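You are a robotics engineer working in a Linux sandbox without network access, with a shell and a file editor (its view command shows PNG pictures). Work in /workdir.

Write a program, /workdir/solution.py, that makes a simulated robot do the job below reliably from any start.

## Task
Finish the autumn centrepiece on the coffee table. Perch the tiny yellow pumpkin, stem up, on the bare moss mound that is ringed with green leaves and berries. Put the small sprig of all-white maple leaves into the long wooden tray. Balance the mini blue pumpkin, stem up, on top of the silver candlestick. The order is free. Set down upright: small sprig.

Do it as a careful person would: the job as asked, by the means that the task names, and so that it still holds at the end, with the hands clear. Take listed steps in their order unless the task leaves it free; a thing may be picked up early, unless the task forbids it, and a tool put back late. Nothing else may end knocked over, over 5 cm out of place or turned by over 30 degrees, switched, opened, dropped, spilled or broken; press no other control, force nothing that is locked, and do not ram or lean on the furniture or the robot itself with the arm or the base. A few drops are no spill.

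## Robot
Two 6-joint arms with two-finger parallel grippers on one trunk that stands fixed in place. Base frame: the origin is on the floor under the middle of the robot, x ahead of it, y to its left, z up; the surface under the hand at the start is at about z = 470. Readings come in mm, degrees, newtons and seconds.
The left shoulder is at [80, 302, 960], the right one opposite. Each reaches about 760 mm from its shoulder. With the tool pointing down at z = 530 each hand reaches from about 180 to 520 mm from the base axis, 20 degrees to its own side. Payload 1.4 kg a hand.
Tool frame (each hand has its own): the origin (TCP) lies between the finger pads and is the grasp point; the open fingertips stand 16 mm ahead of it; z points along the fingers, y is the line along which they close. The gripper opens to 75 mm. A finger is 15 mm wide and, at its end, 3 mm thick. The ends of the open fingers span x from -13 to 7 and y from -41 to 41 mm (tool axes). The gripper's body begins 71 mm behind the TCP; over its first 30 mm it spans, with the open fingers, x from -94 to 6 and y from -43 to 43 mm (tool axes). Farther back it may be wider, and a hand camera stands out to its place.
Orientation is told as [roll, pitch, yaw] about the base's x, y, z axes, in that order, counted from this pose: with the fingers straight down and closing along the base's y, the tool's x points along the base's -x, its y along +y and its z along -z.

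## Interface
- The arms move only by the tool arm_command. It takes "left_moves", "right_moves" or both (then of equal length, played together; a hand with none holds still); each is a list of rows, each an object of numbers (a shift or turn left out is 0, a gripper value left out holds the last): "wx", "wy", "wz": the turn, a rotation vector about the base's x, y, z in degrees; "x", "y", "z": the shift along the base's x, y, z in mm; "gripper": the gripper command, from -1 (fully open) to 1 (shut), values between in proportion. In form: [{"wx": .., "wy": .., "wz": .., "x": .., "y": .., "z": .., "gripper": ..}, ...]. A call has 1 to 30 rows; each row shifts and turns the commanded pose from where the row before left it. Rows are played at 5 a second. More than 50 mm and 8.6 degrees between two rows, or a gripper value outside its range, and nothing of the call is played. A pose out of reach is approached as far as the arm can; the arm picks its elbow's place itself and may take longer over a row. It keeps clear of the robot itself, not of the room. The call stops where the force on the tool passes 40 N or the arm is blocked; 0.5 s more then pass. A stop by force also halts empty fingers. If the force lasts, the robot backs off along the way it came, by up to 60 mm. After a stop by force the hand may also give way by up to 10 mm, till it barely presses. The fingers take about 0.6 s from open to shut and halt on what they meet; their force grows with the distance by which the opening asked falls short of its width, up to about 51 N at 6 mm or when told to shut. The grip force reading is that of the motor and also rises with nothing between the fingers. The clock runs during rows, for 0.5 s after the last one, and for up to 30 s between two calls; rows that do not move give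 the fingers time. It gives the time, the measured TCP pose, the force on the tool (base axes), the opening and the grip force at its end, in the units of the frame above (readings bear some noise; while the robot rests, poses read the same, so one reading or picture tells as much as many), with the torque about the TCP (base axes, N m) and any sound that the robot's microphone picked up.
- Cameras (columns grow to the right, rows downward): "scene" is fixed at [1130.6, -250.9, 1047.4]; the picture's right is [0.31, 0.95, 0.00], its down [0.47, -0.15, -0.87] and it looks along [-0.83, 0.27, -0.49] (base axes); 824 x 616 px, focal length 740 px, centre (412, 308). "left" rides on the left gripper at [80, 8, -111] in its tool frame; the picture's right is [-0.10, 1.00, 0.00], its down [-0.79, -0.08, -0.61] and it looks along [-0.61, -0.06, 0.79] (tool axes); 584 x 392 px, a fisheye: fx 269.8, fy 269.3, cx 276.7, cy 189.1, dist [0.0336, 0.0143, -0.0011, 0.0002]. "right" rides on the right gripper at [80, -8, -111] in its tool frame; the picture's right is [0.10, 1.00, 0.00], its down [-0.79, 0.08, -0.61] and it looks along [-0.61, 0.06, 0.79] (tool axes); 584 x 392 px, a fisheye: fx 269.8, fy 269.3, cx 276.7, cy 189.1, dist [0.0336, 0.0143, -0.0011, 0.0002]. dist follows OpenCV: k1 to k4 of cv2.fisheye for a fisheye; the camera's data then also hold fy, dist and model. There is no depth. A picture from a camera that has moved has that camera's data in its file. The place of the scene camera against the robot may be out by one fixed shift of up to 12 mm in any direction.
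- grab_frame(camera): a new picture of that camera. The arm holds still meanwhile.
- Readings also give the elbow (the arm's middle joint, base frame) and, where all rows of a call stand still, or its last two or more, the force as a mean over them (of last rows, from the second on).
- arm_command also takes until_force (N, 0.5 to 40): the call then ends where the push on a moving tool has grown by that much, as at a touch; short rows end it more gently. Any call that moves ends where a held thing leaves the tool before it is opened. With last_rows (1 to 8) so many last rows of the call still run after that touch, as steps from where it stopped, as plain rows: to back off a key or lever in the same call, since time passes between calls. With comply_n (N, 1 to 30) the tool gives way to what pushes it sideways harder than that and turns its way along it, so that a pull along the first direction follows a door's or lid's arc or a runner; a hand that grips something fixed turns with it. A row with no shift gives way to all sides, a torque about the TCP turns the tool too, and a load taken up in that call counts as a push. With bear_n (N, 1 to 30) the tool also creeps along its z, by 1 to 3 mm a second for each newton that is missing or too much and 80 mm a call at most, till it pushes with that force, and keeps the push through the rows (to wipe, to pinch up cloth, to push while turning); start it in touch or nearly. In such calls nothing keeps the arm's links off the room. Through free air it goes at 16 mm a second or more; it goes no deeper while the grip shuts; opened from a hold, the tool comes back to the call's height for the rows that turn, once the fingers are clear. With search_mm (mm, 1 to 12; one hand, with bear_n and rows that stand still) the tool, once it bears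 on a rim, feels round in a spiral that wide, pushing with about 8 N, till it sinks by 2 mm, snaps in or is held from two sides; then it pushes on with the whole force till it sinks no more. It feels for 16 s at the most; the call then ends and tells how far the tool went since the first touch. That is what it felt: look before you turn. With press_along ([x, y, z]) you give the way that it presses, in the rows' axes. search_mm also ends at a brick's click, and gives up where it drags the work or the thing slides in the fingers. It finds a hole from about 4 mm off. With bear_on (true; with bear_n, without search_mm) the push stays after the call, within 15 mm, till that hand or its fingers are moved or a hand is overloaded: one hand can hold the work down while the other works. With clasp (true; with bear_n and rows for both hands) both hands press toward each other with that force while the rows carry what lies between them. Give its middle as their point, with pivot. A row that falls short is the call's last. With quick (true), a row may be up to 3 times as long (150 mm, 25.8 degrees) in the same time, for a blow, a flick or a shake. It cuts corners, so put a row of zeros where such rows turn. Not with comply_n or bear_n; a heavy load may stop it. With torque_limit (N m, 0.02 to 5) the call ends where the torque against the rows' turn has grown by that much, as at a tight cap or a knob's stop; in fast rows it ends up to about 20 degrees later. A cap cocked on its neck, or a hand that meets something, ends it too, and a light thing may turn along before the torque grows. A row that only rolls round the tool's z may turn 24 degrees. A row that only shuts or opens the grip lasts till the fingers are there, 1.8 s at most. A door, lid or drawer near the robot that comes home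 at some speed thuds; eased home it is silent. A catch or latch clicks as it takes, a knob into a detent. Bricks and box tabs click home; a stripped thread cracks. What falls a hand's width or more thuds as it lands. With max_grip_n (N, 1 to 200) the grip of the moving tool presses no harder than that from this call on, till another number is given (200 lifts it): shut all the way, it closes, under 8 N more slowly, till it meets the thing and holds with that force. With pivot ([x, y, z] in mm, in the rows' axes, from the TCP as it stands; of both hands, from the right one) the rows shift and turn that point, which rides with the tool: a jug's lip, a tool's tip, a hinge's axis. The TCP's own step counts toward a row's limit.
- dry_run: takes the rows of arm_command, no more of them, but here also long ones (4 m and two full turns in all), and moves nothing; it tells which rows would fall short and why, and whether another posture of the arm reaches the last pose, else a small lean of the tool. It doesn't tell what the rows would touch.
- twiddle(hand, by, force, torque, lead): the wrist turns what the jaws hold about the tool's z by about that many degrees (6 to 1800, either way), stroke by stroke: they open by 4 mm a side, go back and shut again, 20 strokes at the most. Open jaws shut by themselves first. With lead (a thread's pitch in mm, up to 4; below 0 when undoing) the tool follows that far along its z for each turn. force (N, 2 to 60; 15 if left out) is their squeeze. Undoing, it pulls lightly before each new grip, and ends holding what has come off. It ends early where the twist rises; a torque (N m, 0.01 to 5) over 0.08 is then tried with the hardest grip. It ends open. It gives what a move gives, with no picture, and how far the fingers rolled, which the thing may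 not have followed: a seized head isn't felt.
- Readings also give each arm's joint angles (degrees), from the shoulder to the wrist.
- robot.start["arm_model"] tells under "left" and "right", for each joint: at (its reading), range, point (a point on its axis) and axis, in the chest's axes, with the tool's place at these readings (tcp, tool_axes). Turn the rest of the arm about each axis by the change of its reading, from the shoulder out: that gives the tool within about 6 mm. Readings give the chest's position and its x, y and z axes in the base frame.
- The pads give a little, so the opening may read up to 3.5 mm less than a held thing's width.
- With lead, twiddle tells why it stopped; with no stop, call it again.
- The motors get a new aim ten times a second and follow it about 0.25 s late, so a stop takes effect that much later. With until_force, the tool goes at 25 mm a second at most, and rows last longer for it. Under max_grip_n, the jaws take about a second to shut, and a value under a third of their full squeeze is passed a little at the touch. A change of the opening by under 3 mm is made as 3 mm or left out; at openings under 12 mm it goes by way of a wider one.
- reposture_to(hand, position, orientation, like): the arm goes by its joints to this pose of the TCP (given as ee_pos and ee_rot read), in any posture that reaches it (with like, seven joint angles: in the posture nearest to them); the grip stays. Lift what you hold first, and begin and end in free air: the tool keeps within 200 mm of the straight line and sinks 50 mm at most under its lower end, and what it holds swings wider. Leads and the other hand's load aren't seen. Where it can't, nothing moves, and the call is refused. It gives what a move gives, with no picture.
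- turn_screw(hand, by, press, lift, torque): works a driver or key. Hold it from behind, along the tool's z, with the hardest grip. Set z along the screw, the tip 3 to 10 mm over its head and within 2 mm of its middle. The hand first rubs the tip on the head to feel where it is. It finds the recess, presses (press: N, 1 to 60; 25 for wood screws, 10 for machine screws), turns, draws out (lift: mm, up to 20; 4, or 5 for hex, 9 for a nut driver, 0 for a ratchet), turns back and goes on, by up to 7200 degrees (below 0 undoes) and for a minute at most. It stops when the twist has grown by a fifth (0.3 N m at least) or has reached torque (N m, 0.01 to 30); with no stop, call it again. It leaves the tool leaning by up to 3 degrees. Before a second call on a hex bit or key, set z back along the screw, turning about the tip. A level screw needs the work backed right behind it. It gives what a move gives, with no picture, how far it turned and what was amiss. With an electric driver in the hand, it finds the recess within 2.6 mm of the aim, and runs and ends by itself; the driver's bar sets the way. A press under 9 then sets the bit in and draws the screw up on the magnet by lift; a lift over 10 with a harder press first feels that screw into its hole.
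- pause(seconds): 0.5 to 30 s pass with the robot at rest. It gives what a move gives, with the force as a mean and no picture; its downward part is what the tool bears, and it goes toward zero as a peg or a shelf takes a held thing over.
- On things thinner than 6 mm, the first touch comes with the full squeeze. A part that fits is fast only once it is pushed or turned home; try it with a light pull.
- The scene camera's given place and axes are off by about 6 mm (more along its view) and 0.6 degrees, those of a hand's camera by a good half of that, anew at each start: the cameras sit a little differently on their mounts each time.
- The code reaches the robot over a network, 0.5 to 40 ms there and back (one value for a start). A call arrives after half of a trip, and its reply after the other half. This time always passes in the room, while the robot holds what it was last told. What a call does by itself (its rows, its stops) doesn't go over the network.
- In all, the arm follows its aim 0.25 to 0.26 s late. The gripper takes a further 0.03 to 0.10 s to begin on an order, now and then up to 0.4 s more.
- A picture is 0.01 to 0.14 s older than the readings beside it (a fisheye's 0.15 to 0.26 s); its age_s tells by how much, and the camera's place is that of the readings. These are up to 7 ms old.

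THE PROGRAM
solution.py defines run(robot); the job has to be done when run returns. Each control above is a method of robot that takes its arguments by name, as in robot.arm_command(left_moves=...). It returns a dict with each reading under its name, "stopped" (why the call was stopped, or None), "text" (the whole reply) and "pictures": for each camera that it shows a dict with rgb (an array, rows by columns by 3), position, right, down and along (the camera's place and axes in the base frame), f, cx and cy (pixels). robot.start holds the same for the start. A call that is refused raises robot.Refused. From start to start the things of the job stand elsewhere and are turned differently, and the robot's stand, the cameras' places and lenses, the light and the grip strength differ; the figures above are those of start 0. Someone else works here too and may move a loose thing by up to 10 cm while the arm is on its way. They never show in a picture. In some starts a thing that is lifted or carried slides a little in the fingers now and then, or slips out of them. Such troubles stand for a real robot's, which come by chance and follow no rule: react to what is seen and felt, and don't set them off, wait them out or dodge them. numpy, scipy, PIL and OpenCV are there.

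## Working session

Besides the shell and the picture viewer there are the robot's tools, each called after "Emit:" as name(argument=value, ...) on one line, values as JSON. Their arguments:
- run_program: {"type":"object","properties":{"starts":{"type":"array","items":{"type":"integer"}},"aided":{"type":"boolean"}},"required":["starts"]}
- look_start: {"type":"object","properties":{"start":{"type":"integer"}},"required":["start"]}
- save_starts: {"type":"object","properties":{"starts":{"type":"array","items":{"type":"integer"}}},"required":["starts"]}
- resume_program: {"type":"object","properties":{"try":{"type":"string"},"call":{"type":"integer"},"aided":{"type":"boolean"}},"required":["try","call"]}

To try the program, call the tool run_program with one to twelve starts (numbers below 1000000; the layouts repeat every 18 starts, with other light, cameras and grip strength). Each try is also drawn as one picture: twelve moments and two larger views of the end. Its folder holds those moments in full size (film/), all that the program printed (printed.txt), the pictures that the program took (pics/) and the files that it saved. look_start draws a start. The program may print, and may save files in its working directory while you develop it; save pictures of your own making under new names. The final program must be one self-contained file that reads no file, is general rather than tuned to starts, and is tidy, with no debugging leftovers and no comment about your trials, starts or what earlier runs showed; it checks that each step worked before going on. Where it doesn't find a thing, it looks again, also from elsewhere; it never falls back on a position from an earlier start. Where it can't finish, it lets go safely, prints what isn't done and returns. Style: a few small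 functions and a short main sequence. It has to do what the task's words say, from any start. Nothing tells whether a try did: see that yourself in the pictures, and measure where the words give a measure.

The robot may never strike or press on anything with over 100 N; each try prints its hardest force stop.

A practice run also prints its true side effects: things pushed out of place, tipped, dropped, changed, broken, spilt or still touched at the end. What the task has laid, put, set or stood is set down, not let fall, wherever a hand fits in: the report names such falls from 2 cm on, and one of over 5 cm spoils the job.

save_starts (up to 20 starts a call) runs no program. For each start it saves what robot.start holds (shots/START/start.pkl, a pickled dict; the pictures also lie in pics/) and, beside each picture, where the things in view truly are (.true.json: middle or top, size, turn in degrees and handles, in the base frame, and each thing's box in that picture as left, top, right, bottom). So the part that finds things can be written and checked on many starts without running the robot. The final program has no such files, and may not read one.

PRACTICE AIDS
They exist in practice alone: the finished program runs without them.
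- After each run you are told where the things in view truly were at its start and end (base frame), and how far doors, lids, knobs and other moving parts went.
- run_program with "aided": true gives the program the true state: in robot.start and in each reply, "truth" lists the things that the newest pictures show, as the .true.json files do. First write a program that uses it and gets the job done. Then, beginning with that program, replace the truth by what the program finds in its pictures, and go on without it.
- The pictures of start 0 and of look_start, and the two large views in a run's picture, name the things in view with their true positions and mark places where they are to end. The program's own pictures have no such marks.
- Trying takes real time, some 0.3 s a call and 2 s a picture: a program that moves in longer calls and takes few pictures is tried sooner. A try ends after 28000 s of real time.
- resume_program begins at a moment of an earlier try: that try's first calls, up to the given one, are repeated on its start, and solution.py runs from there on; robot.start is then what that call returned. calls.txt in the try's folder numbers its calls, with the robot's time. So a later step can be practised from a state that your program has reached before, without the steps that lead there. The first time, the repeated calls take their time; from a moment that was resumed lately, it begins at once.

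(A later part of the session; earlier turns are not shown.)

View /workdir/pics/scenes1.png

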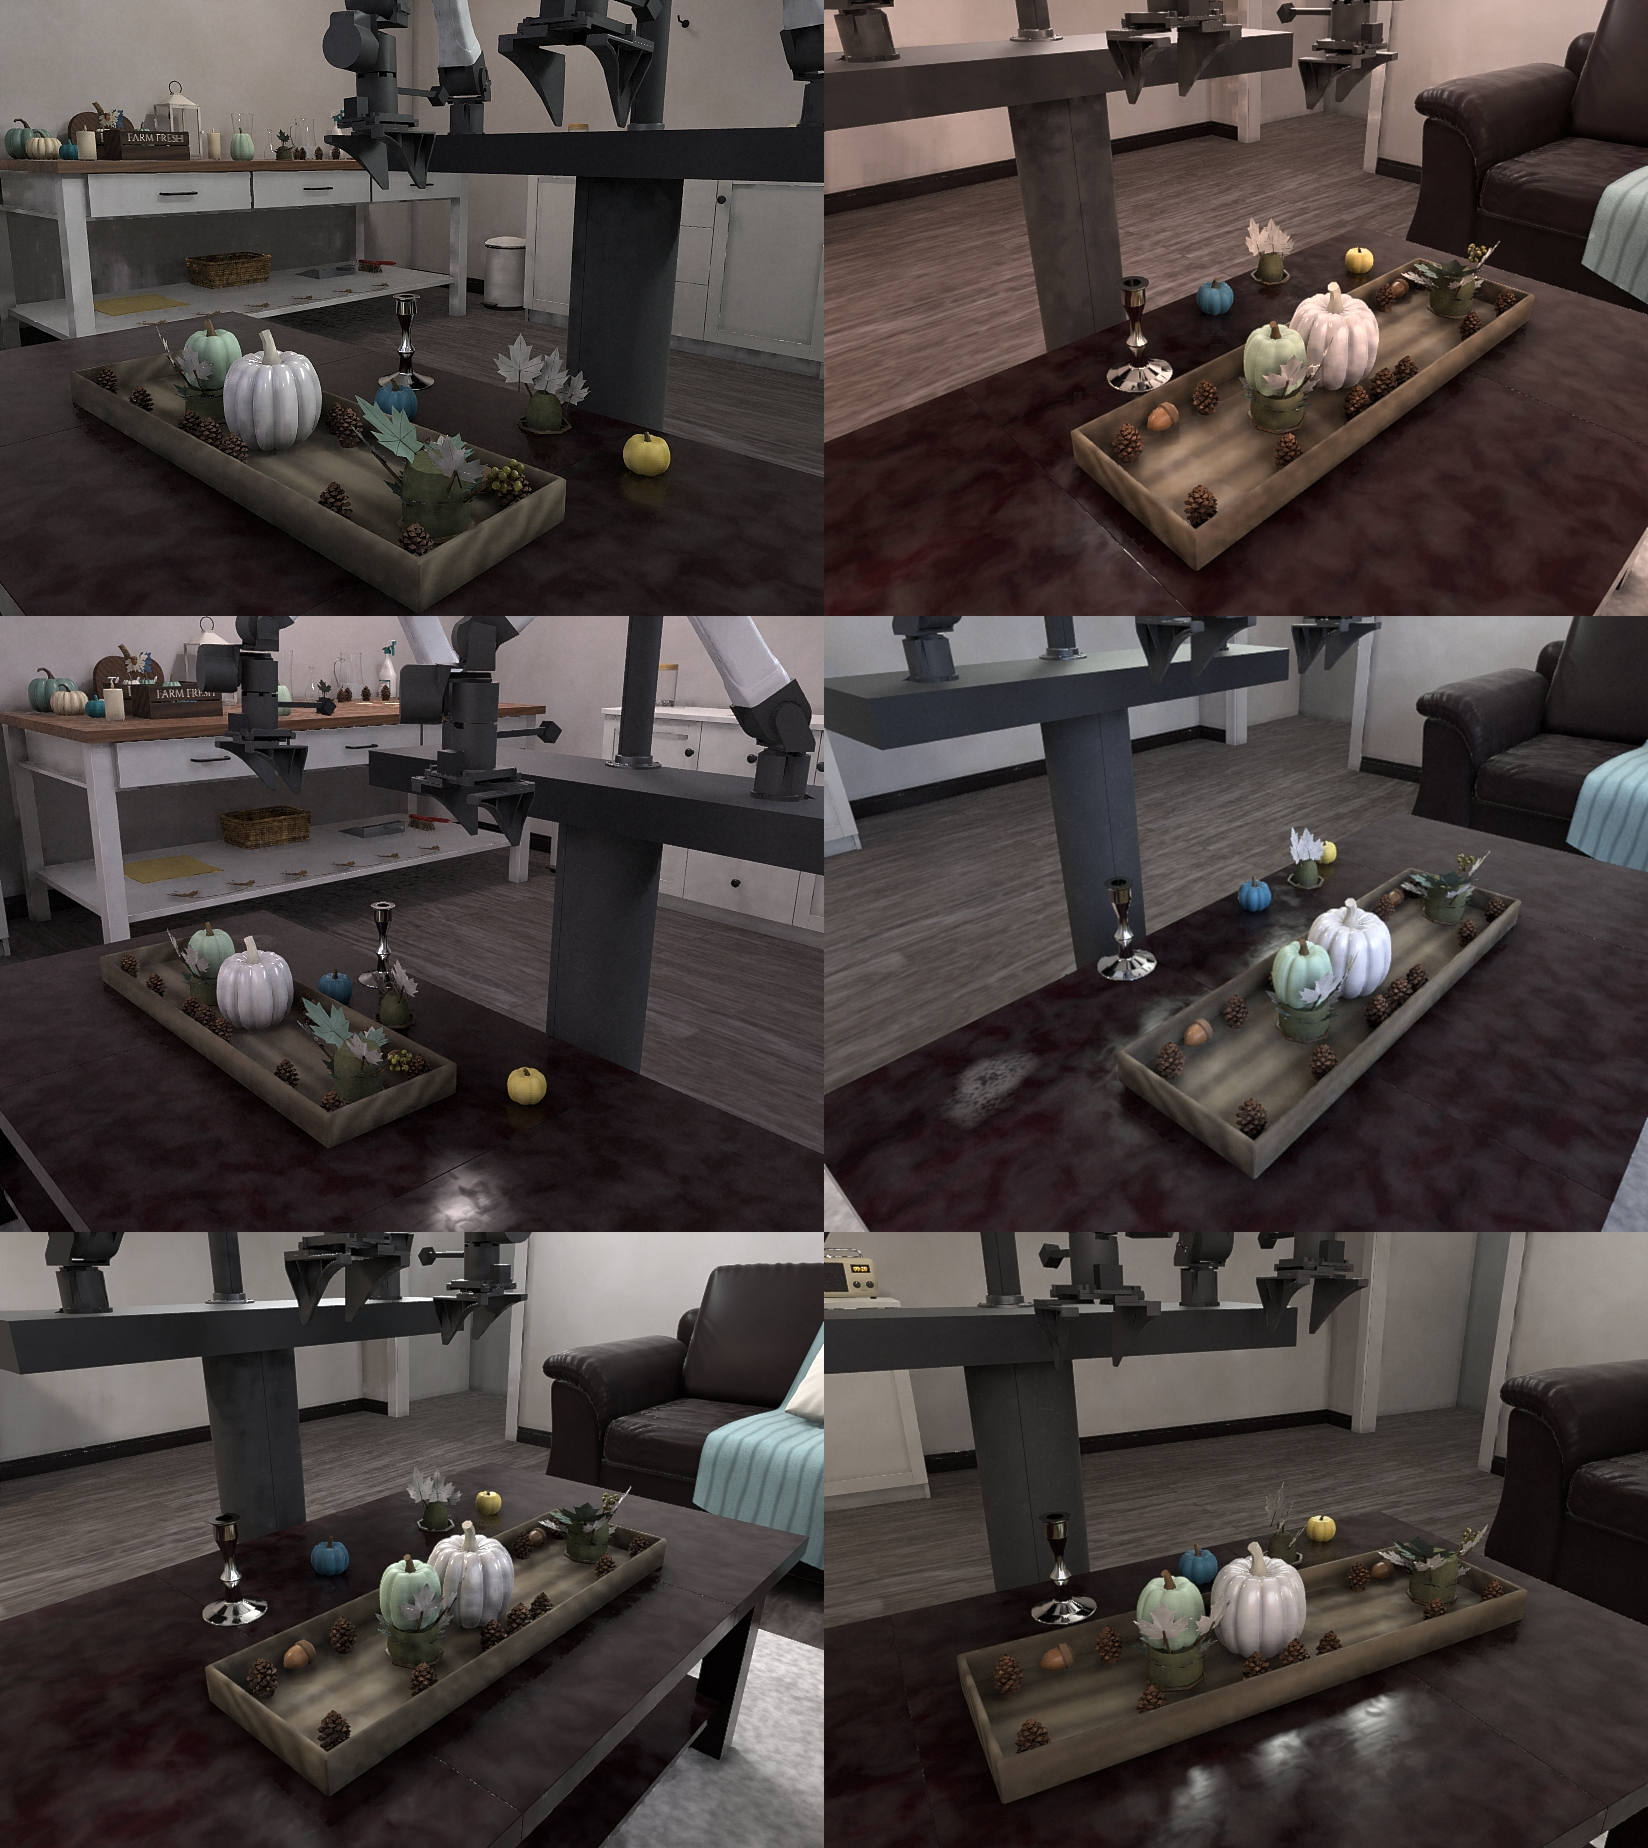

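```bash
cd /workdir; python3 -c "
from PIL import Image
for k in range(3):
    W=Image.new('RGB',(584*3,392*4))
    for i in range(6):
        W.paste(Image.open(f'shots/{k*6+i}/pics/000_right.png'),((i%3)*584,(i//3)*784))
        W.paste(Image.open(f'shots/{k*6+i}/pics/000_left.png'),((i%3)*584,(i//3)*784+392))
    W.save(f'pics/hands{k}.png')
"
```

```text
(no output)
```

View /workdir/pics/hands0.png

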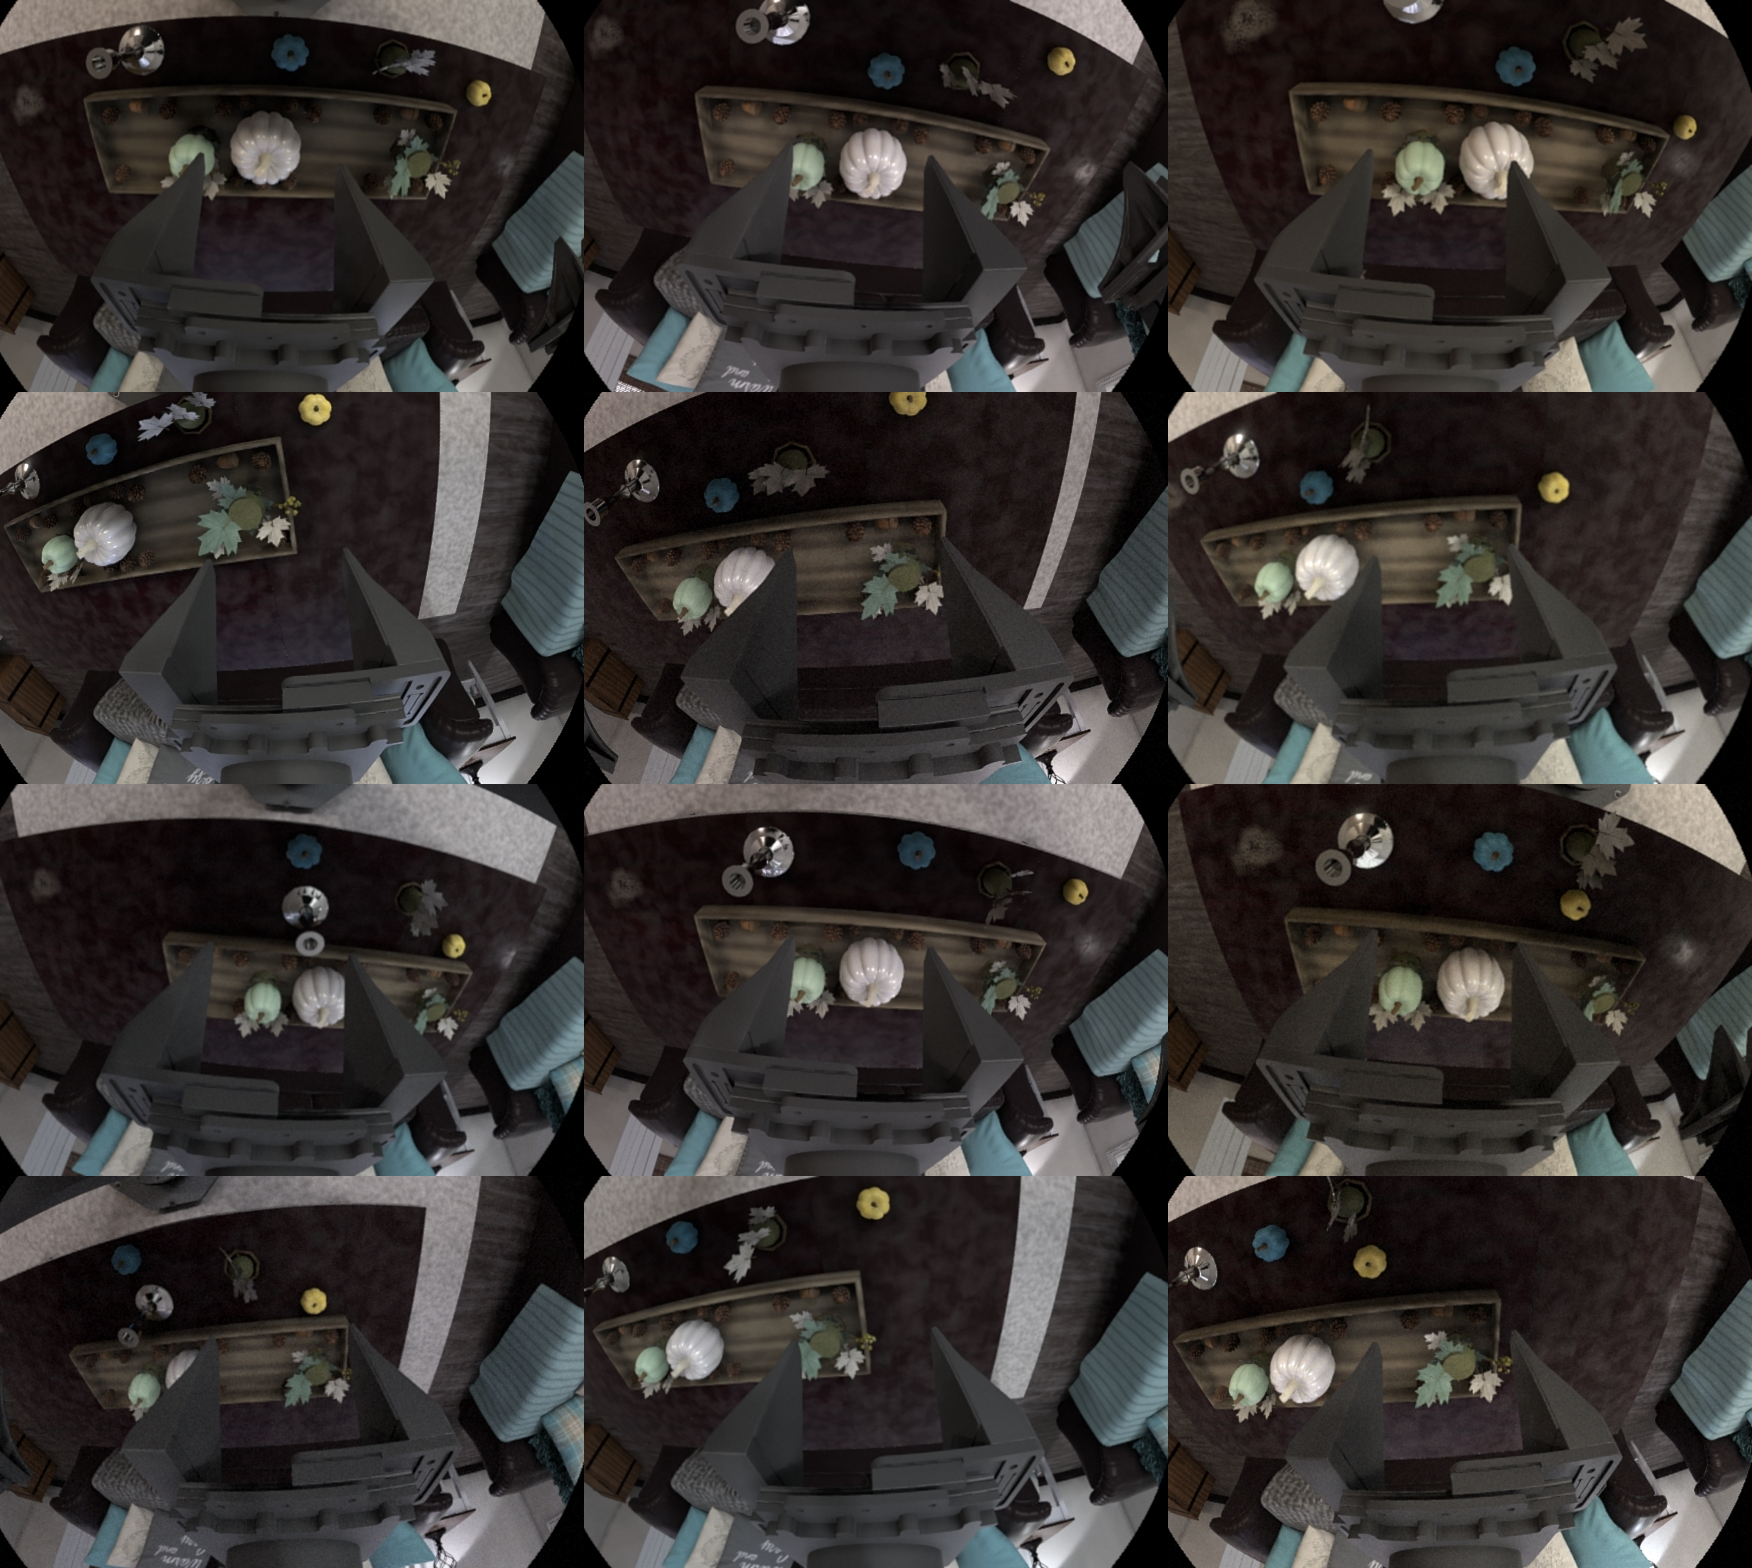

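```bash
cd /workdir; cat > dev/kin.py <<'E'
import numpy as np, pickle, json
from scipy.spatial.transform import Rotation as Rot
R0=np.diag([-1.,1,-1])
def rot(rpy): return Rot.from_euler('xyz',rpy,degrees=True).as_matrix()@R0
def rpy(R): return Rot.from_matrix(R@R0).as_euler('xyz',degrees=True)
def fk(m,q,chest=(0,0,960)):
    R=np.eye(3); t=np.zeros(3); pts=[];ax=[]
    for p,a,q0,qi in zip(m['point'],m['axis'],m['at'],q):
        p=np.array(p);a=np.array(a)
        pts.append(R@p+t+chest); ax.append(R@a)
        if not a.any(): continue
        Ri=Rot.from_rotvec(a/np.linalg.norm(a)*np.radians(qi-q0)).as_matrix()
        t=R@(p-Ri@p)+t; R=R@Ri
    return R@np.array(m['tcp'])+t+chest, R@np.array(m['tool_axes']).T, np.array(pts), np.array(ax)
def truth(s):
    seen={}
    for c in ['scene','left','right']:
        for t in json.load(open(f'/workdir/shots/{s}/pics/000_{c}.true.json'))['things']:
            if 'centre' in t and not any(w in t['name'] for w in('cone','acorn')): seen.setdefault(t['name'],t)
    return seen
if __name__=='__main__':
  np.set_printoptions(precision=2,suppress=True)
  for s in (0,5,9):
    d=pickle.load(open(f'shots/{s}/start.pkl','rb'))
    for h in ('left','right'):
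        m=d['arm_model'][h]
        p,R,pts,ax=fk(m,[0,0,0,90,90,90,0])
        print(s,h,p,R.ravel());
        if s==0: print(pts);print(ax)
E
python3 dev/kin.py
python3 - <<'E'
import json
base=None
allt={}
for s in range(18):
    T=[]
    for c in ['scene','left','right']:
        T+=json.load(open(f'/workdir/shots/{s}/pics/000_{c}.true.json'))['things']
    m=[t for t in T if t['name'].startswith('moss mound with leaves and')][0]['centre']
    o=(m[0]+2,m[1]-284)
    for t in T:
        c=t.get('centre',t.get('top'))
        if c is None: continue
        r=(round(c[0]-o[0]),round(c[1]-o[1]),c[2])
        if abs(r[0])<110 and abs(r[1])<360:
            k=(t['name'],round(r[0]/8),round(r[1]/8))
            allt.setdefault(k,[]).append((r,t['size'],t['yaw']))
for k,v in sorted(allt.items()): print(k[0],len(v),v[0])
E
```

```text
0 left [ 280.94  299.96 1043.71] [-1. -0. -0. -0.  1. -0.  0. -0. -1.]
[[  60.    300.    919.1 ]
 [  79.96  300.01  960.  ]
 [  79.96  300.01  960.  ]
 [  80.    300.   1224.02]
 [ 324.98  300.02 1284.05]
 [ 364.48  299.99 1210.04]
 [ 325.    300.03 1174.74]]
[[ 0.  0. -1.]
 [-0.  1.  0.]
 [ 0.  0.  0.]
 [-0.  1. -0.]
 [-0.  1. -0.]
 [ 1.  0. -0.]
 [ 0.  0.  1.]]
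0 right [ 280.99 -299.94 1043.63] [-1. -0. -0. -0.  1.  0.  0.  0. -1.]
[[  60.   -300.    919.1 ]
 [  80.03 -299.95  960.  ]
 [  80.03 -299.95  960.  ]
 [  79.99 -300.03 1224.02]
 [ 325.01 -299.99 1283.99]
 [ 364.48 -299.99 1209.93]
 [ 324.94 -299.97 1174.69]]
[[ 0.  0.  1.]
 [-0.  1.  0.]
 [ 0.  0.  0.]
 [-0.  1. -0.]
 [-0.  1. -0.]
 [-1. -0.  0.]
 [-0.  0. -1.]]
5 left [ 281.04  299.97 1043.67] [-1.  0.  0.  0.  1. -0. -0.  0. -1.]
5 right [ 281.1  -300.04 1043.72] [-1.  0. -0. -0.  1.  0. -0. -0. -1.]
9 left [ 281.03  300.01 1043.64] [-1.  0. -0.  0.  1.  0. -0.  0. -1.]
9 right [ 281.03 -300.03 1043.65] [-1. -0.  0. -0.  1.  0. -0.  0. -1.]
centre tray 21 ((0, 0, 478.0), [684.0, 194.0], -90.0)
centrepiece tray 3 ((0, 0, 492.0), [700.0, 210.0, 45.0], -90.0)
large acorn 30 ((-77, -247, 491.0), [31.0, 31.0, 40.0], 127.0)
large acorn 45 ((-81, 254, 491.0), [30.0, 30.0, 39.0], 53.0)
low moss mound with white leaves 27 ((8, -131, 541.0), [117.0, 99.0, 128.0], -90.0)
moss mound with leaves and berries 54 ((-2, 284, 538.0), [168.0, 123.0, 122.0], -90.0)
pearl pumpkin 45 ((-12, -10, 548.0), [115.0, 115.0, 139.0], -90.0)
pine cone 54 ((-80, -44, 497.0), [29.0, 28.0, 39.0], -40.0)
pine cone 45 ((-79, 29, 499.0), [31.0, 31.0, 41.0], -90.0)
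pine cone 51 ((-69, -85, 502.0), [34.0, 34.0, 47.0], 10.0)
pine cone 39 ((-69, 200, 502.0), [35.0, 34.0, 47.0], -90.0)
pine cone 39 ((-70, 313, 502.0), [34.0, 34.0, 47.0], 160.0)
pine cone 3 ((-61, -305, 502.0), [34.0, 34.0, 47.0], 110.0)
pine cone 45 ((-66, -185, 502.0), [35.0, 33.0, 47.0], 60.0)
pine cone 27 ((-66, 70, 502.0), [33.0, 34.0, 47.0], -40.0)
pine cone 3 ((74, -190, 502.0), [35.0, 34.0, 47.0], -100.0)
pine cone 3 ((74, 210, 502.0), [35.0, 35.0, 47.0], 0.0)
pine cone 6 ((75, 317, 502.0), [34.0, 35.0, 47.0], 50.0)
small mint pumpkin 51 ((-2, -133, 567.0), [72.0, 72.0, 88.0], -90.0)
```

```bash
cd /workdir; cat > dev/base.py <<'E'
import pickle
import numpy as np
from scipy.spatial.transform import Rotation as Rot
np.set_printoptions(precision=1,suppress=True,linewidth=200)
R0=np.diag([-1.,1,-1])
def rot(rpy): return Rot.from_euler('xyz',rpy,degrees=True).as_matrix()@R0
def rpy(R): return Rot.from_matrix(R@R0).as_euler('xyz',degrees=True)
def aim(yaw,tilt): return Rot.from_euler('ZY',[yaw,-tilt],degrees=True).as_matrix()@R0
LOG=[]
class Arm:
    def __init__(s,robot,h):
        s.robot=robot;s.h=h;s.r=robot.start
        s.cp=s.p;s.cR=s.R
    @property
    def p(s): return np.array(s.r[s.h+'_ee_pos'])
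    @property
    def R(s): return rot(s.r[s.h+'_ee_rot'])
    def rows(s,rows,**kw):
        s.r=s.robot.arm_command(**{s.h+'_moves':rows},**kw)
        LOG.append(('move',s.h,rows,kw,s.r))
        return s.r
    def go(s,p,R,step=35,turn=7,hold=1,frm='meas',grip=None,**kw):
        p=np.array(p,float)
        p0,Rs=(s.p,s.R) if frm=='meas' else (s.cp,s.cR)
        d=p-p0;w=Rot.from_matrix(R@Rs.T).as_rotvec(degrees=True)
        n=max(1,int(np.ceil(max(np.linalg.norm(d)/step,np.linalg.norm(w)/turn))))
        row=dict(zip(['x','y','z','wx','wy','wz'],map(float,np.r_[d,w]/n)))
        if grip is not None: row['gripper']=grip
        rows=[row]*n+[{}]*hold
        for i in range(0,len(rows),30): s.rows(rows[i:i+30],**kw)
        s.cp=p;s.cR=R
        h=s.h
        print(h,'t',s.r['time'],'to',p,rpy(R),'err',s.p-p,Rot.from_matrix(s.R@R.T).as_rotvec(degrees=True),'F',s.r[h+'_ft_force'],'w',s.r[h+'_width'],s.r['stopped'],list(s.r.get('pictures',{})))
    def pic(s,cam=None,tag=''):
        r=s.robot.grab_frame(camera=cam or s.h)
        LOG.append(('pic',cam or s.h,tag,s.r,r))
        return r
def save():
    pickle.dump(LOG,open('log.pkl','wb'))
E
cat > dev/ex1.py <<'E'
def run(robot):
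    T={t['name']:t for t in robot.start['truth']} if isinstance(robot.start['truth'],list) else print(robot.start['truth'])
    L=Arm(robot,'left');Rr=Arm(robot,'right')
    try:
        r=L.rows([{}]);print(r['text'],r.keys())
        r=L.rows([{}]);print(L.p)
        r=L.rows([{'z':-20}]);print(L.p)
        r=L.rows([{}]);print(L.p)
        r=L.rows([{}]);print(L.p)
        r=L.rows([{'z':20}]);print(L.p)
        r=L.rows([{}]);print(L.p)
        for i in range(6):
            r=L.rows([{'x':2}]);print(L.p)
        for i in range(6):
            r=L.rows([{'x':-2}]);print(L.p)
        r=L.pic();print(r['text'],r.keys())
        print(robot.dry_run(left_moves=[{'x':300,'z':-250}])['text'])
        Rr.go([330,-200,800],aim(0,0))
        s=np.array(T['white leaf pick']['centre'])
        for d,yaw,tilt in [((60,0,170),0,0),((60,0,120),0,0),((0,0,110),0,0),((0,50,110),-60,10),((0,90,80),-90,30),((0,0,120),0,0),((0,-50,110),60,10),((0,-70,100),70,25),((0,0,150),0,0)]:
            L.go(s+d,aim(yaw,tilt));L.pic()
        m=np.array(T['moss mound with leaves and berries']['centre'])
        for d,yaw,tilt in [((30,0,180),0,0),((0,0,110),0,0),((0,0,110),0,25),((-10,0,90),0,45)]:
            L.go(m+d,aim(yaw,tilt));L.pic()
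        L.go([400,330,800],aim(0,0));L.pic()
    finally: save()
E
cat dev/base.py dev/ex1.py > solution.py
```

```text
(no output)
```

Emit:
run_program(starts=[1], aided=true)

```text
start 1: the program ran to its end; ended at 43 s after 50 calls; force stops 0; side effects: none; picture: runs/002_start1/film.png
truly, at the start (base frame, mm): tiny yellow pumpkin middle [307.0, 287.0, 494.0], turned -11.0 degrees; moss mound with leaves and berries middle [579.0, 272.0, 538.0], turned -90.0 degrees; white leaf pick middle [388.0, 111.0, 530.0], turned -97.0 degrees; centre tray top [581.0, -12.0, 478.0], turned -90.0 degrees; mini pumpkin middle [411.0, -27.0, 500.0], turned 39.0 degrees; candlestick middle [347.0, -208.0, 540.0], turned 23.0 degrees; large acorn middle [500.0, 242.0, 491.0], turned 53.0 degrees; pine cone middle [512.0, 188.0, 502.0], turned -90.0 degrees; small mint pumpkin middle [579.0, -145.0, 567.0], turned -90.0 degrees; pine cone middle [511.0, 301.0, 502.0], turned 160.0 degrees; pearl pumpkin middle [569.0, -22.0, 548.0], turned -90.0 degrees; pine cone middle [501.0, -56.0, 497.0], turned -40.0 degrees; pine cone middle [512.0, -97.0, 502.0], turned 10.0 degrees; pine cone middle [502.0, 17.0, 499.0], turned -90.0 degrees; pine cone middle [515.0, 58.0, 502.0], turned -40.0 degrees; pine cone middle [515.0, -197.0, 502.0], turned 60.0 degrees
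truly, at the end (base frame, mm): tiny yellow pumpkin middle [307.0, 287.0, 494.0], turned -11.0 degrees; moss mound with leaves and berries middle [579.0, 272.0, 538.0], turned -90.0 degrees; white leaf pick middle [388.0, 111.0, 530.0], turned -97.0 degrees; centre tray top [581.0, -12.0, 478.0], turned -90.0 degrees; mini pumpkin middle [411.0, -27.0, 500.0], turned 39.0 degrees; candlestick middle [347.0, -208.0, 540.0], turned 23.0 degrees; pine cone middle [511.0, 301.0, 502.0], turned 160.0 degrees; large acorn middle [500.0, 242.0, 491.0], turned 53.0 degrees; pine cone middle [512.0, 188.0, 502.0], turned -90.0 degrees; small mint pumpkin middle [579.0, -145.0, 567.0], turned -90.0 degrees; pine cone middle [515.0, -197.0, 502.0], turned 60.0 degrees; large acorn middle [504.0, -259.0, 491.0], turned 127.0 degrees; pine cone middle [512.0, -97.0, 502.0], turned 10.0 degrees; pine cone middle [520.0, -317.0, 502.0], turned 110.0 degrees; pine cone middle [501.0, -56.0, 497.0], turned -40.0 degrees; low moss mound with white leaves middle [589.0, -143.0, 541.0], turned -90.0 degrees
joint angles', 'right_elbow', "left joints allow a turn about the tool's z of", 'chest position', 'chest axes', 'truth', 'pictures'])
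[367.4 222.6 795.3]
[369.6 222.  779.5]
[369.6 222.2 779.5]
[369.5 222.2 779.5]
[361.8 223.5 789.1]
[362.3 223.7 789.6]
[365.6 223.  791.5]
[368.5 222.7 793. ]
[372.  222.3 794.8]
[375.4 221.5 797.1]
[377.2 221.1 796.5]
[378.8 221.3 797. ]
[378.8 221.2 797.1]
[378.7 220.8 797.1]
[374.6 221.7 795.1]
[370.5 222.5 793.3]
[368.4 222.5 792.5]
[366.3 222.8 793.3]
taken dict_keys(['stopped', 'text', 'taken', 'truth', 'pictures'])
left hand would fall short: row 1 (row 1: the arm can't take that pose from this posture; short by 166.0 mm and 0.0 degrees; no clear posture reaches the last pose from here)
right t 15.8 to [ 330. -200.  800.] [0. 0. 0.] err [-1.3  1.  -1.7] [-0.2  0.6 -0.1] F [3.5, 1.6, -1.6] w 75.0 None []
left t 17.6 to [448. 111. 700.] [0. 0. 0.] err [2.  0.8 5. ] [-0.5 -1.2 -0.3] F [-4.3, 2.4, 1.5] w 75.0 None []
left t 18.7 to [448. 111. 650.] [0. 0. 0.] err [ 0.3 -1.2  2.1] [0.1 0.1 0.2] F [-4.6, 3.4, 2.9] w 75.0 None []
left t 19.9 to [388. 111. 640.] [0. 0. 0.] err [ -2.2   1.4 -10.8] [0.4 0.9 0.2] F [3.6, -0.7, -4.1] w 75.0 None []
left t 22.5 to [388. 161. 640.] [  0. -10. -60.] err [-3.1 -0.6  0.8] [ 0.2  0.5 -0.1] F [1.2, -1.0, -2.8] w 75.0 None []
left t 24.5 to [388. 201. 610.] [  0. -30. -90.] err [ 3.5 -1.3  7.2] [-0.7 -0.5  0.2] F [-1.3, -0.5, 2.5] w 75.0 None []
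left t 28.0 to [388. 111. 650.] [0. 0. 0.] err [2.8 1.  0.4] [-1.  -0.6  0.1] F [-3.2, 2.6, 1.8] w 75.0 None []
left t 30.6 to [388.  61. 640.] [  0. -10.  60.] err [ 0.5 -0.8  0.3] [-0.7  0.6 -0.1] F [-0.8, 0.7, 1.6] w 75.0 None []
left t 32.0 to [388.  41. 630.] [  0. -25.  70.] err [-1.8 -0.8 -0.2] [ 0.1 -0.  -0.1] F [-2.3, 3.7, 2.4] w 75.0 None []
left t 35.0 to [388. 111. 680.] [0. 0. 0.] err [-5.   2.1 -9.2] [1.3 0.2 0.1] F [0.9, -0.4, -3.3] w 75.0 None []
left t 37.0 to [609. 272. 718.] [0. 0. 0.] err [-62.6 -46.7 -11.3] [0.5 0.  0.5] F [1.1, -1.4, 0.5] w 75.0 None []
left t 37.7 to [579. 272. 648.] [0. 0. 0.] err [-23.8 -46.   63.5] [-0.3 -1.9  0.1] F [-2.9, 0.0, 2.0] w 75.0 None []
left t 39.3 to [579. 272. 648.] [  0. -25.   0.] err [-14.6   1.1 -10.6] [-0.1  2.6 -0. ] F [-5.1, -1.4, 1.1] w 75.0 None []
left t 40.9 to [569. 272. 628.] [  0. -45.   0.] err [10.   2.2  8. ] [-0.1 -1.3  0.3] F [0.1, -0.3, 1.1] w 75.0 None []
left t 43.2 to [400. 330. 800.] [0. 0. 0.] err [-7.7 -2.  -5.8] [-0.2  0.9 -0.5] F [0.7, 0.1, -2.0] w 75.0 None []
```

```bash
cd /workdir; ls runs/002_start1 runs/002_start1/pics; head -30 runs/002_start1/printed.txt | cut -c1-300; cat > dev/mont.py <<'E'
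import sys,glob
from PIL import Image
import numpy as np
out=sys.argv[1];cols=int(sys.argv[2]);sc=float(sys.argv[3]);fs=sys.argv[4:]
ims=[Image.open(f).convert('RGB') for f in fs]
ims=[Image.fromarray((255*(np.array(i)/255.)**0.7).astype('uint8')).resize((int(584*sc),int(392*sc)),Image.BICUBIC) for i in ims]
w,h=ims[0].size
W=Image.new('RGB',(w*cols,h*((len(ims)+cols-1)//cols)))
for k,i in enumerate(ims): W.paste(i,((k%cols)*w,(k//cols)*h))
W.save(out)
E
python3 dev/mont.py pics/m.png 3 1 $(ls runs/002_start1/pics/*left.png | tail -14 | head -12)
```

```text
runs/002_start1:
calls.txt
film
film.png
log.pkl
pics
printed.txt
solution.py

runs/002_start1/pics:
000_left.json
000_left.png
000_right.json
000_right.png
000_scene.json
000_scene.png
022_left.json
022_left.png
027_left.json
027_left.png
029_left.json
029_left.png
031_left.json
031_left.png
034_left.json
034_left.png
036_left.json
036_left.png
039_left.json
039_left.png
041_left.json
041_left.png
043_left.json
043_left.png
046_left.json
046_left.png
048_left.json
048_left.png
050_left.json
050_left.png
052_left.json
052_left.png
055_left.json
055_left.png
057_left.json
057_left.png
time: 0.8
left_ee_pos: [367.4, 222.6, 795.3]
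left_ee_rot: [0.4, 0.5, 0.0]
left_ft_force: [0.6, 0.0, 0.6]
left_mean force: [0.29, 0.1, -0.06]
left_ft_torque: [0.01, -0.01, 0.02]
left_width: 75.0
left_grasp_force: 0.0
left_joint angles: [12.6, 31.8, 0.0, 108.3, 40.6, 90.3, 12.6]
left_elbow: [214.9, 264.9, 1184.0]
right_ee_pos: [388.1, -66.9, 828.5]
right_ee_rot: [0.5, 0.1, 0.3]
right_ft_force: [0.0, -0.7, 0.1]
right_mean force: [-0.25, 0.24, 0.05]
right_ft_torque: [0.02, 0.01, 0.05]
right_width: 75.0
right_grasp_force: 0.1
right_joint angles: [31.9, 43.1, 0.0, 80.1, 56.6, 89.5, 31.7]
right_elbow: [229.9, -194.1, 1152.9]
left joints allow a turn about the tool's z of: [130.0, -110.0]
chest position: [0.0, -0.0, 960.0]
chest axes: [[1.0, 0.0, 0.0], [0.0, 1.0, 0.0], [0.0, 0.0, 1.0]] dict_keys(['stopped', 'text', 'time', 'left_ee_pos', 'left_ee_rot', 'left_ft_force', 'left_mean force', 'left_ft_torque', 'left_width', 'left_grasp_force', 'left_joint angles', 'left_elbow', 'right_ee_pos', 'right_ee_rot', 'right_ft_for
[367.4 222.6 795.3]
[369.6 222.  779.5]
[369.6 222.2 779.5]
[369.5 222.2 779.5]
[361.8 223.5 789.1]
[362.3 223.7 789.6]
[365.6 223.  791.5]
[368.5 222.7 793. ]
```

View /workdir/pics/m.png

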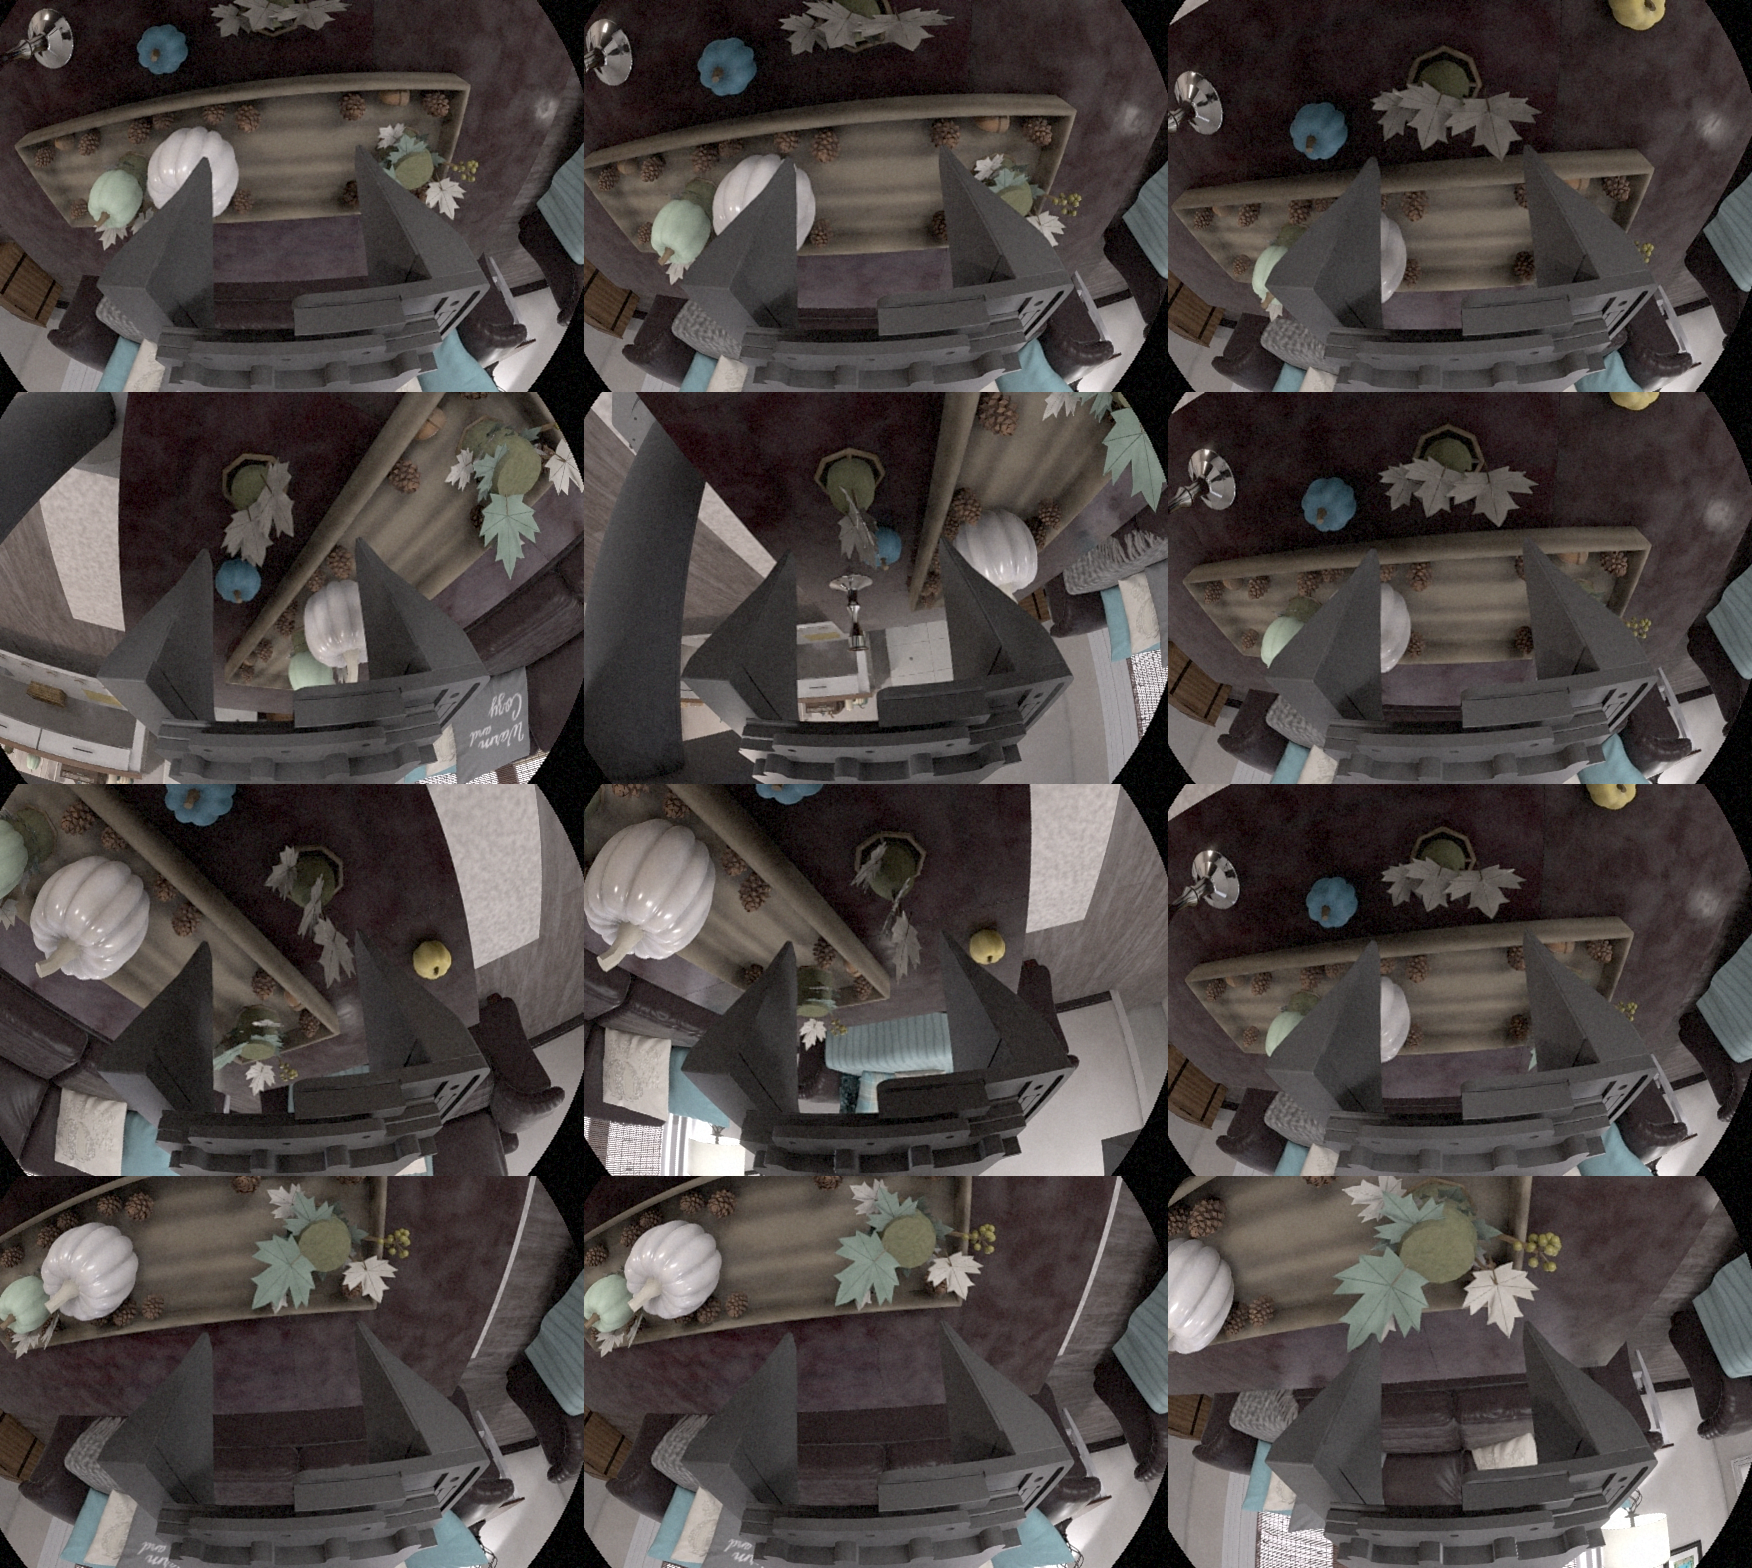

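```bash
cd /workdir; cat > dev/cam.py <<'E'
import numpy as np, cv2, pickle
from scipy.spatial.transform import Rotation as Rot
np.set_printoptions(precision=1,suppress=True,linewidth=200)
def axes(p): return np.array([p['right'],p['down'],p['along']],float)
def proj(p,X,A=None,C=None):
    A=axes(p) if A is None else A; C=p['position'] if C is None else C
    v=(np.asarray(X,float)-C)@A.T
    if 'dist' not in p: return v[...,:2]/v[...,2:]*p['f']+[p['cx'],p['cy']]
    r=np.hypot(v[...,0],v[...,1])+1e-9; th=np.arctan2(r,v[...,2]); k=p['dist']
    d=th*(1+k[0]*th**2+k[1]*th**4+k[2]*th**6+k[3]*th**8)
    return v[...,:2]*(d/r)[...,None]*[p['f'],p['fy']]+[p['cx'],p['cy']]
def rect(c,sx,sy,z,n=40):
    t=np.linspace(-1,1,n);o=np.ones(n)
    P=np.vstack([np.c_[t,o],np.c_[o,-t],np.c_[-t,-o],np.c_[-o,t]])*[sx/2,sy/2]+c[:2]
    return np.c_[P,np.full(len(P),z)]
def circ(c,r,z,n=40):
    a=np.linspace(0,2*np.pi,n);return np.c_[c[0]+r*np.cos(a),c[1]+r*np.sin(a),np.full(n,z)]
def bright(im,g=0.6): return (255*(im/255.)**g).astype('uint8')
def draw(im,uv,col=(255,0,0),s=1):
    cv2.polylines(im,[np.round(((uv+.5)*s-.5)*16).astype(np.int32)],False,col,1,cv2.LINE_AA,4)
def grid(ims,cols,out):
    h=max(i.shape[0] for i in ims);w=max(i.shape[1] for i in ims)
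    W=np.zeros((h*((len(ims)+cols-1)//cols),w*cols,3),'uint8')
    for k,i in enumerate(ims): W[(k//cols)*h:(k//cols)*h+i.shape[0],(k%cols)*w:(k%cols)*w+i.shape[1]]=i
    cv2.imwrite(out,W[...,::-1])
E
cat > dev/a1.py <<'E'
from cam import *
L=pickle.load(open('runs/002_start1/log.pkl','rb'))
P=[l for l in L if l[0]=='pic']
ims=[]
for l in [P[i] for i in (0,1,4,7,10,13)]:
    p=l[4]['pictures']['left'];im=bright(p['rgb'])
    draw(im,proj(p,rect([581,-12],210,700,515)))
    draw(im,proj(p,circ([585,264],28,547)))
    draw(im,proj(p,circ([411,-27],29,494)))
    draw(im,proj(p,circ([307,287],25,490)))
    draw(im,proj(p,circ([347,-208],45,472)));draw(im,proj(p,circ([347,-208],20,610)))
    ims.append(im)
grid(ims,3,'pics/m.png')
E
python3 dev/a1.py
```

```text
(no output)
```

View /workdir/pics/m.png

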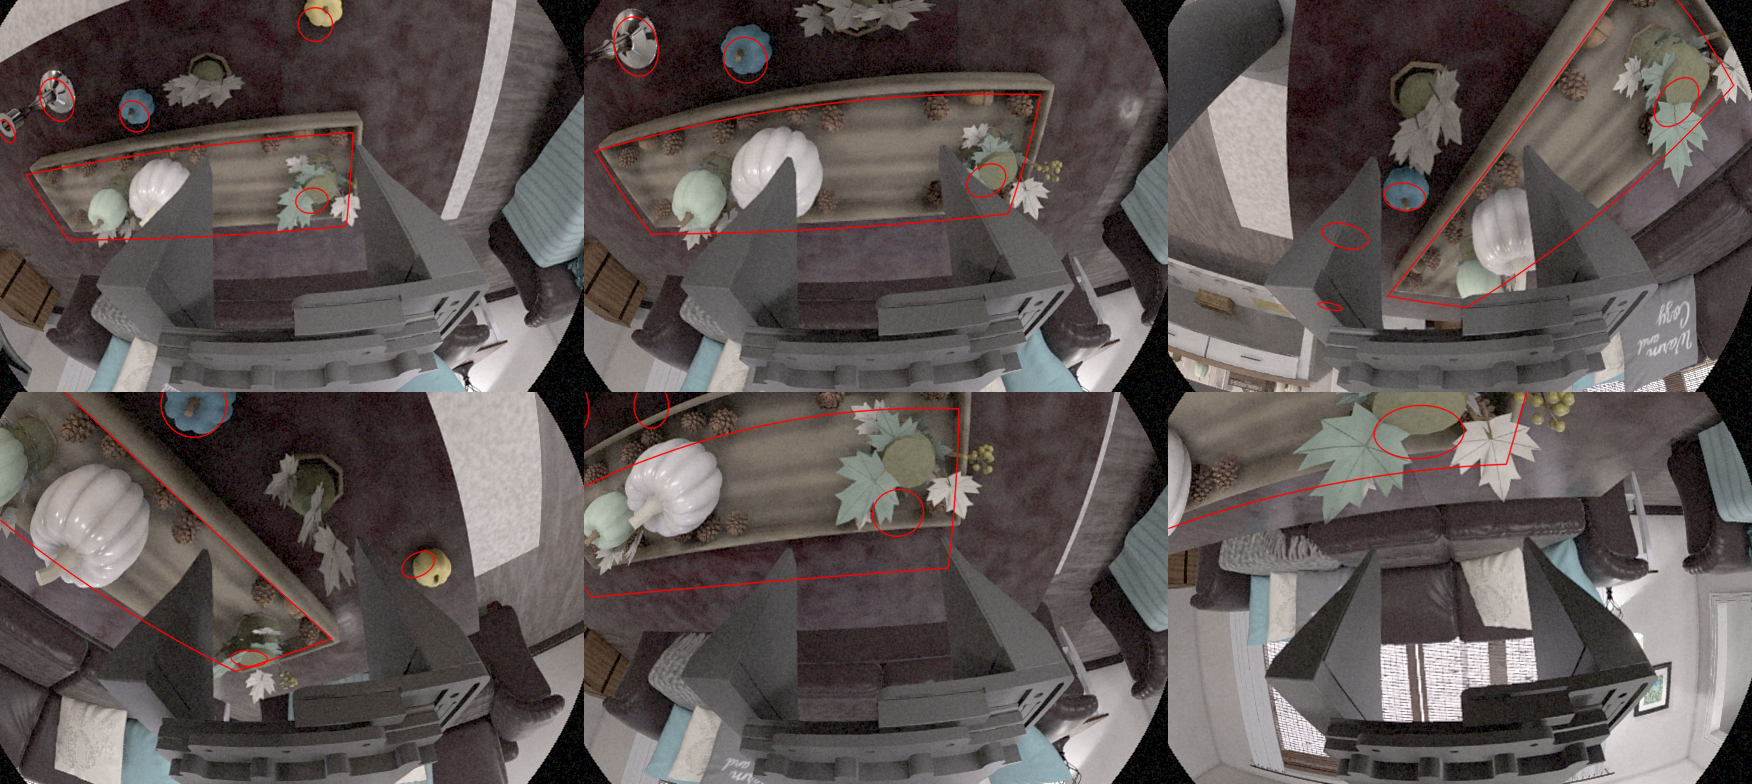

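```bash
cd /workdir; cat > dev/a2.py <<'E'
from cam import *
ims=[]
for s,c in [(1,'left'),(3,'left'),(7,'right'),(9,'left')]:
    d=pickle.load(open(f'shots/{s}/start.pkl','rb'))
    im=d['pictures'][c]['rgb']
    f=cv2.GaussianBlur(im.astype('float32'),(0,0),1.2)+6
    l=np.log(f)
    a=l[...,1]-l[...,2]; b=l[...,1]-l[...,0]
    ims.append(bright(im))
    for x in (a,b): ims.append(np.repeat(np.clip(128+x*300,0,255).astype('uint8')[...,None],3,2))
grid(ims,3,'pics/m.png')
E
python3 dev/a2.py
```

```text
(no output)
```

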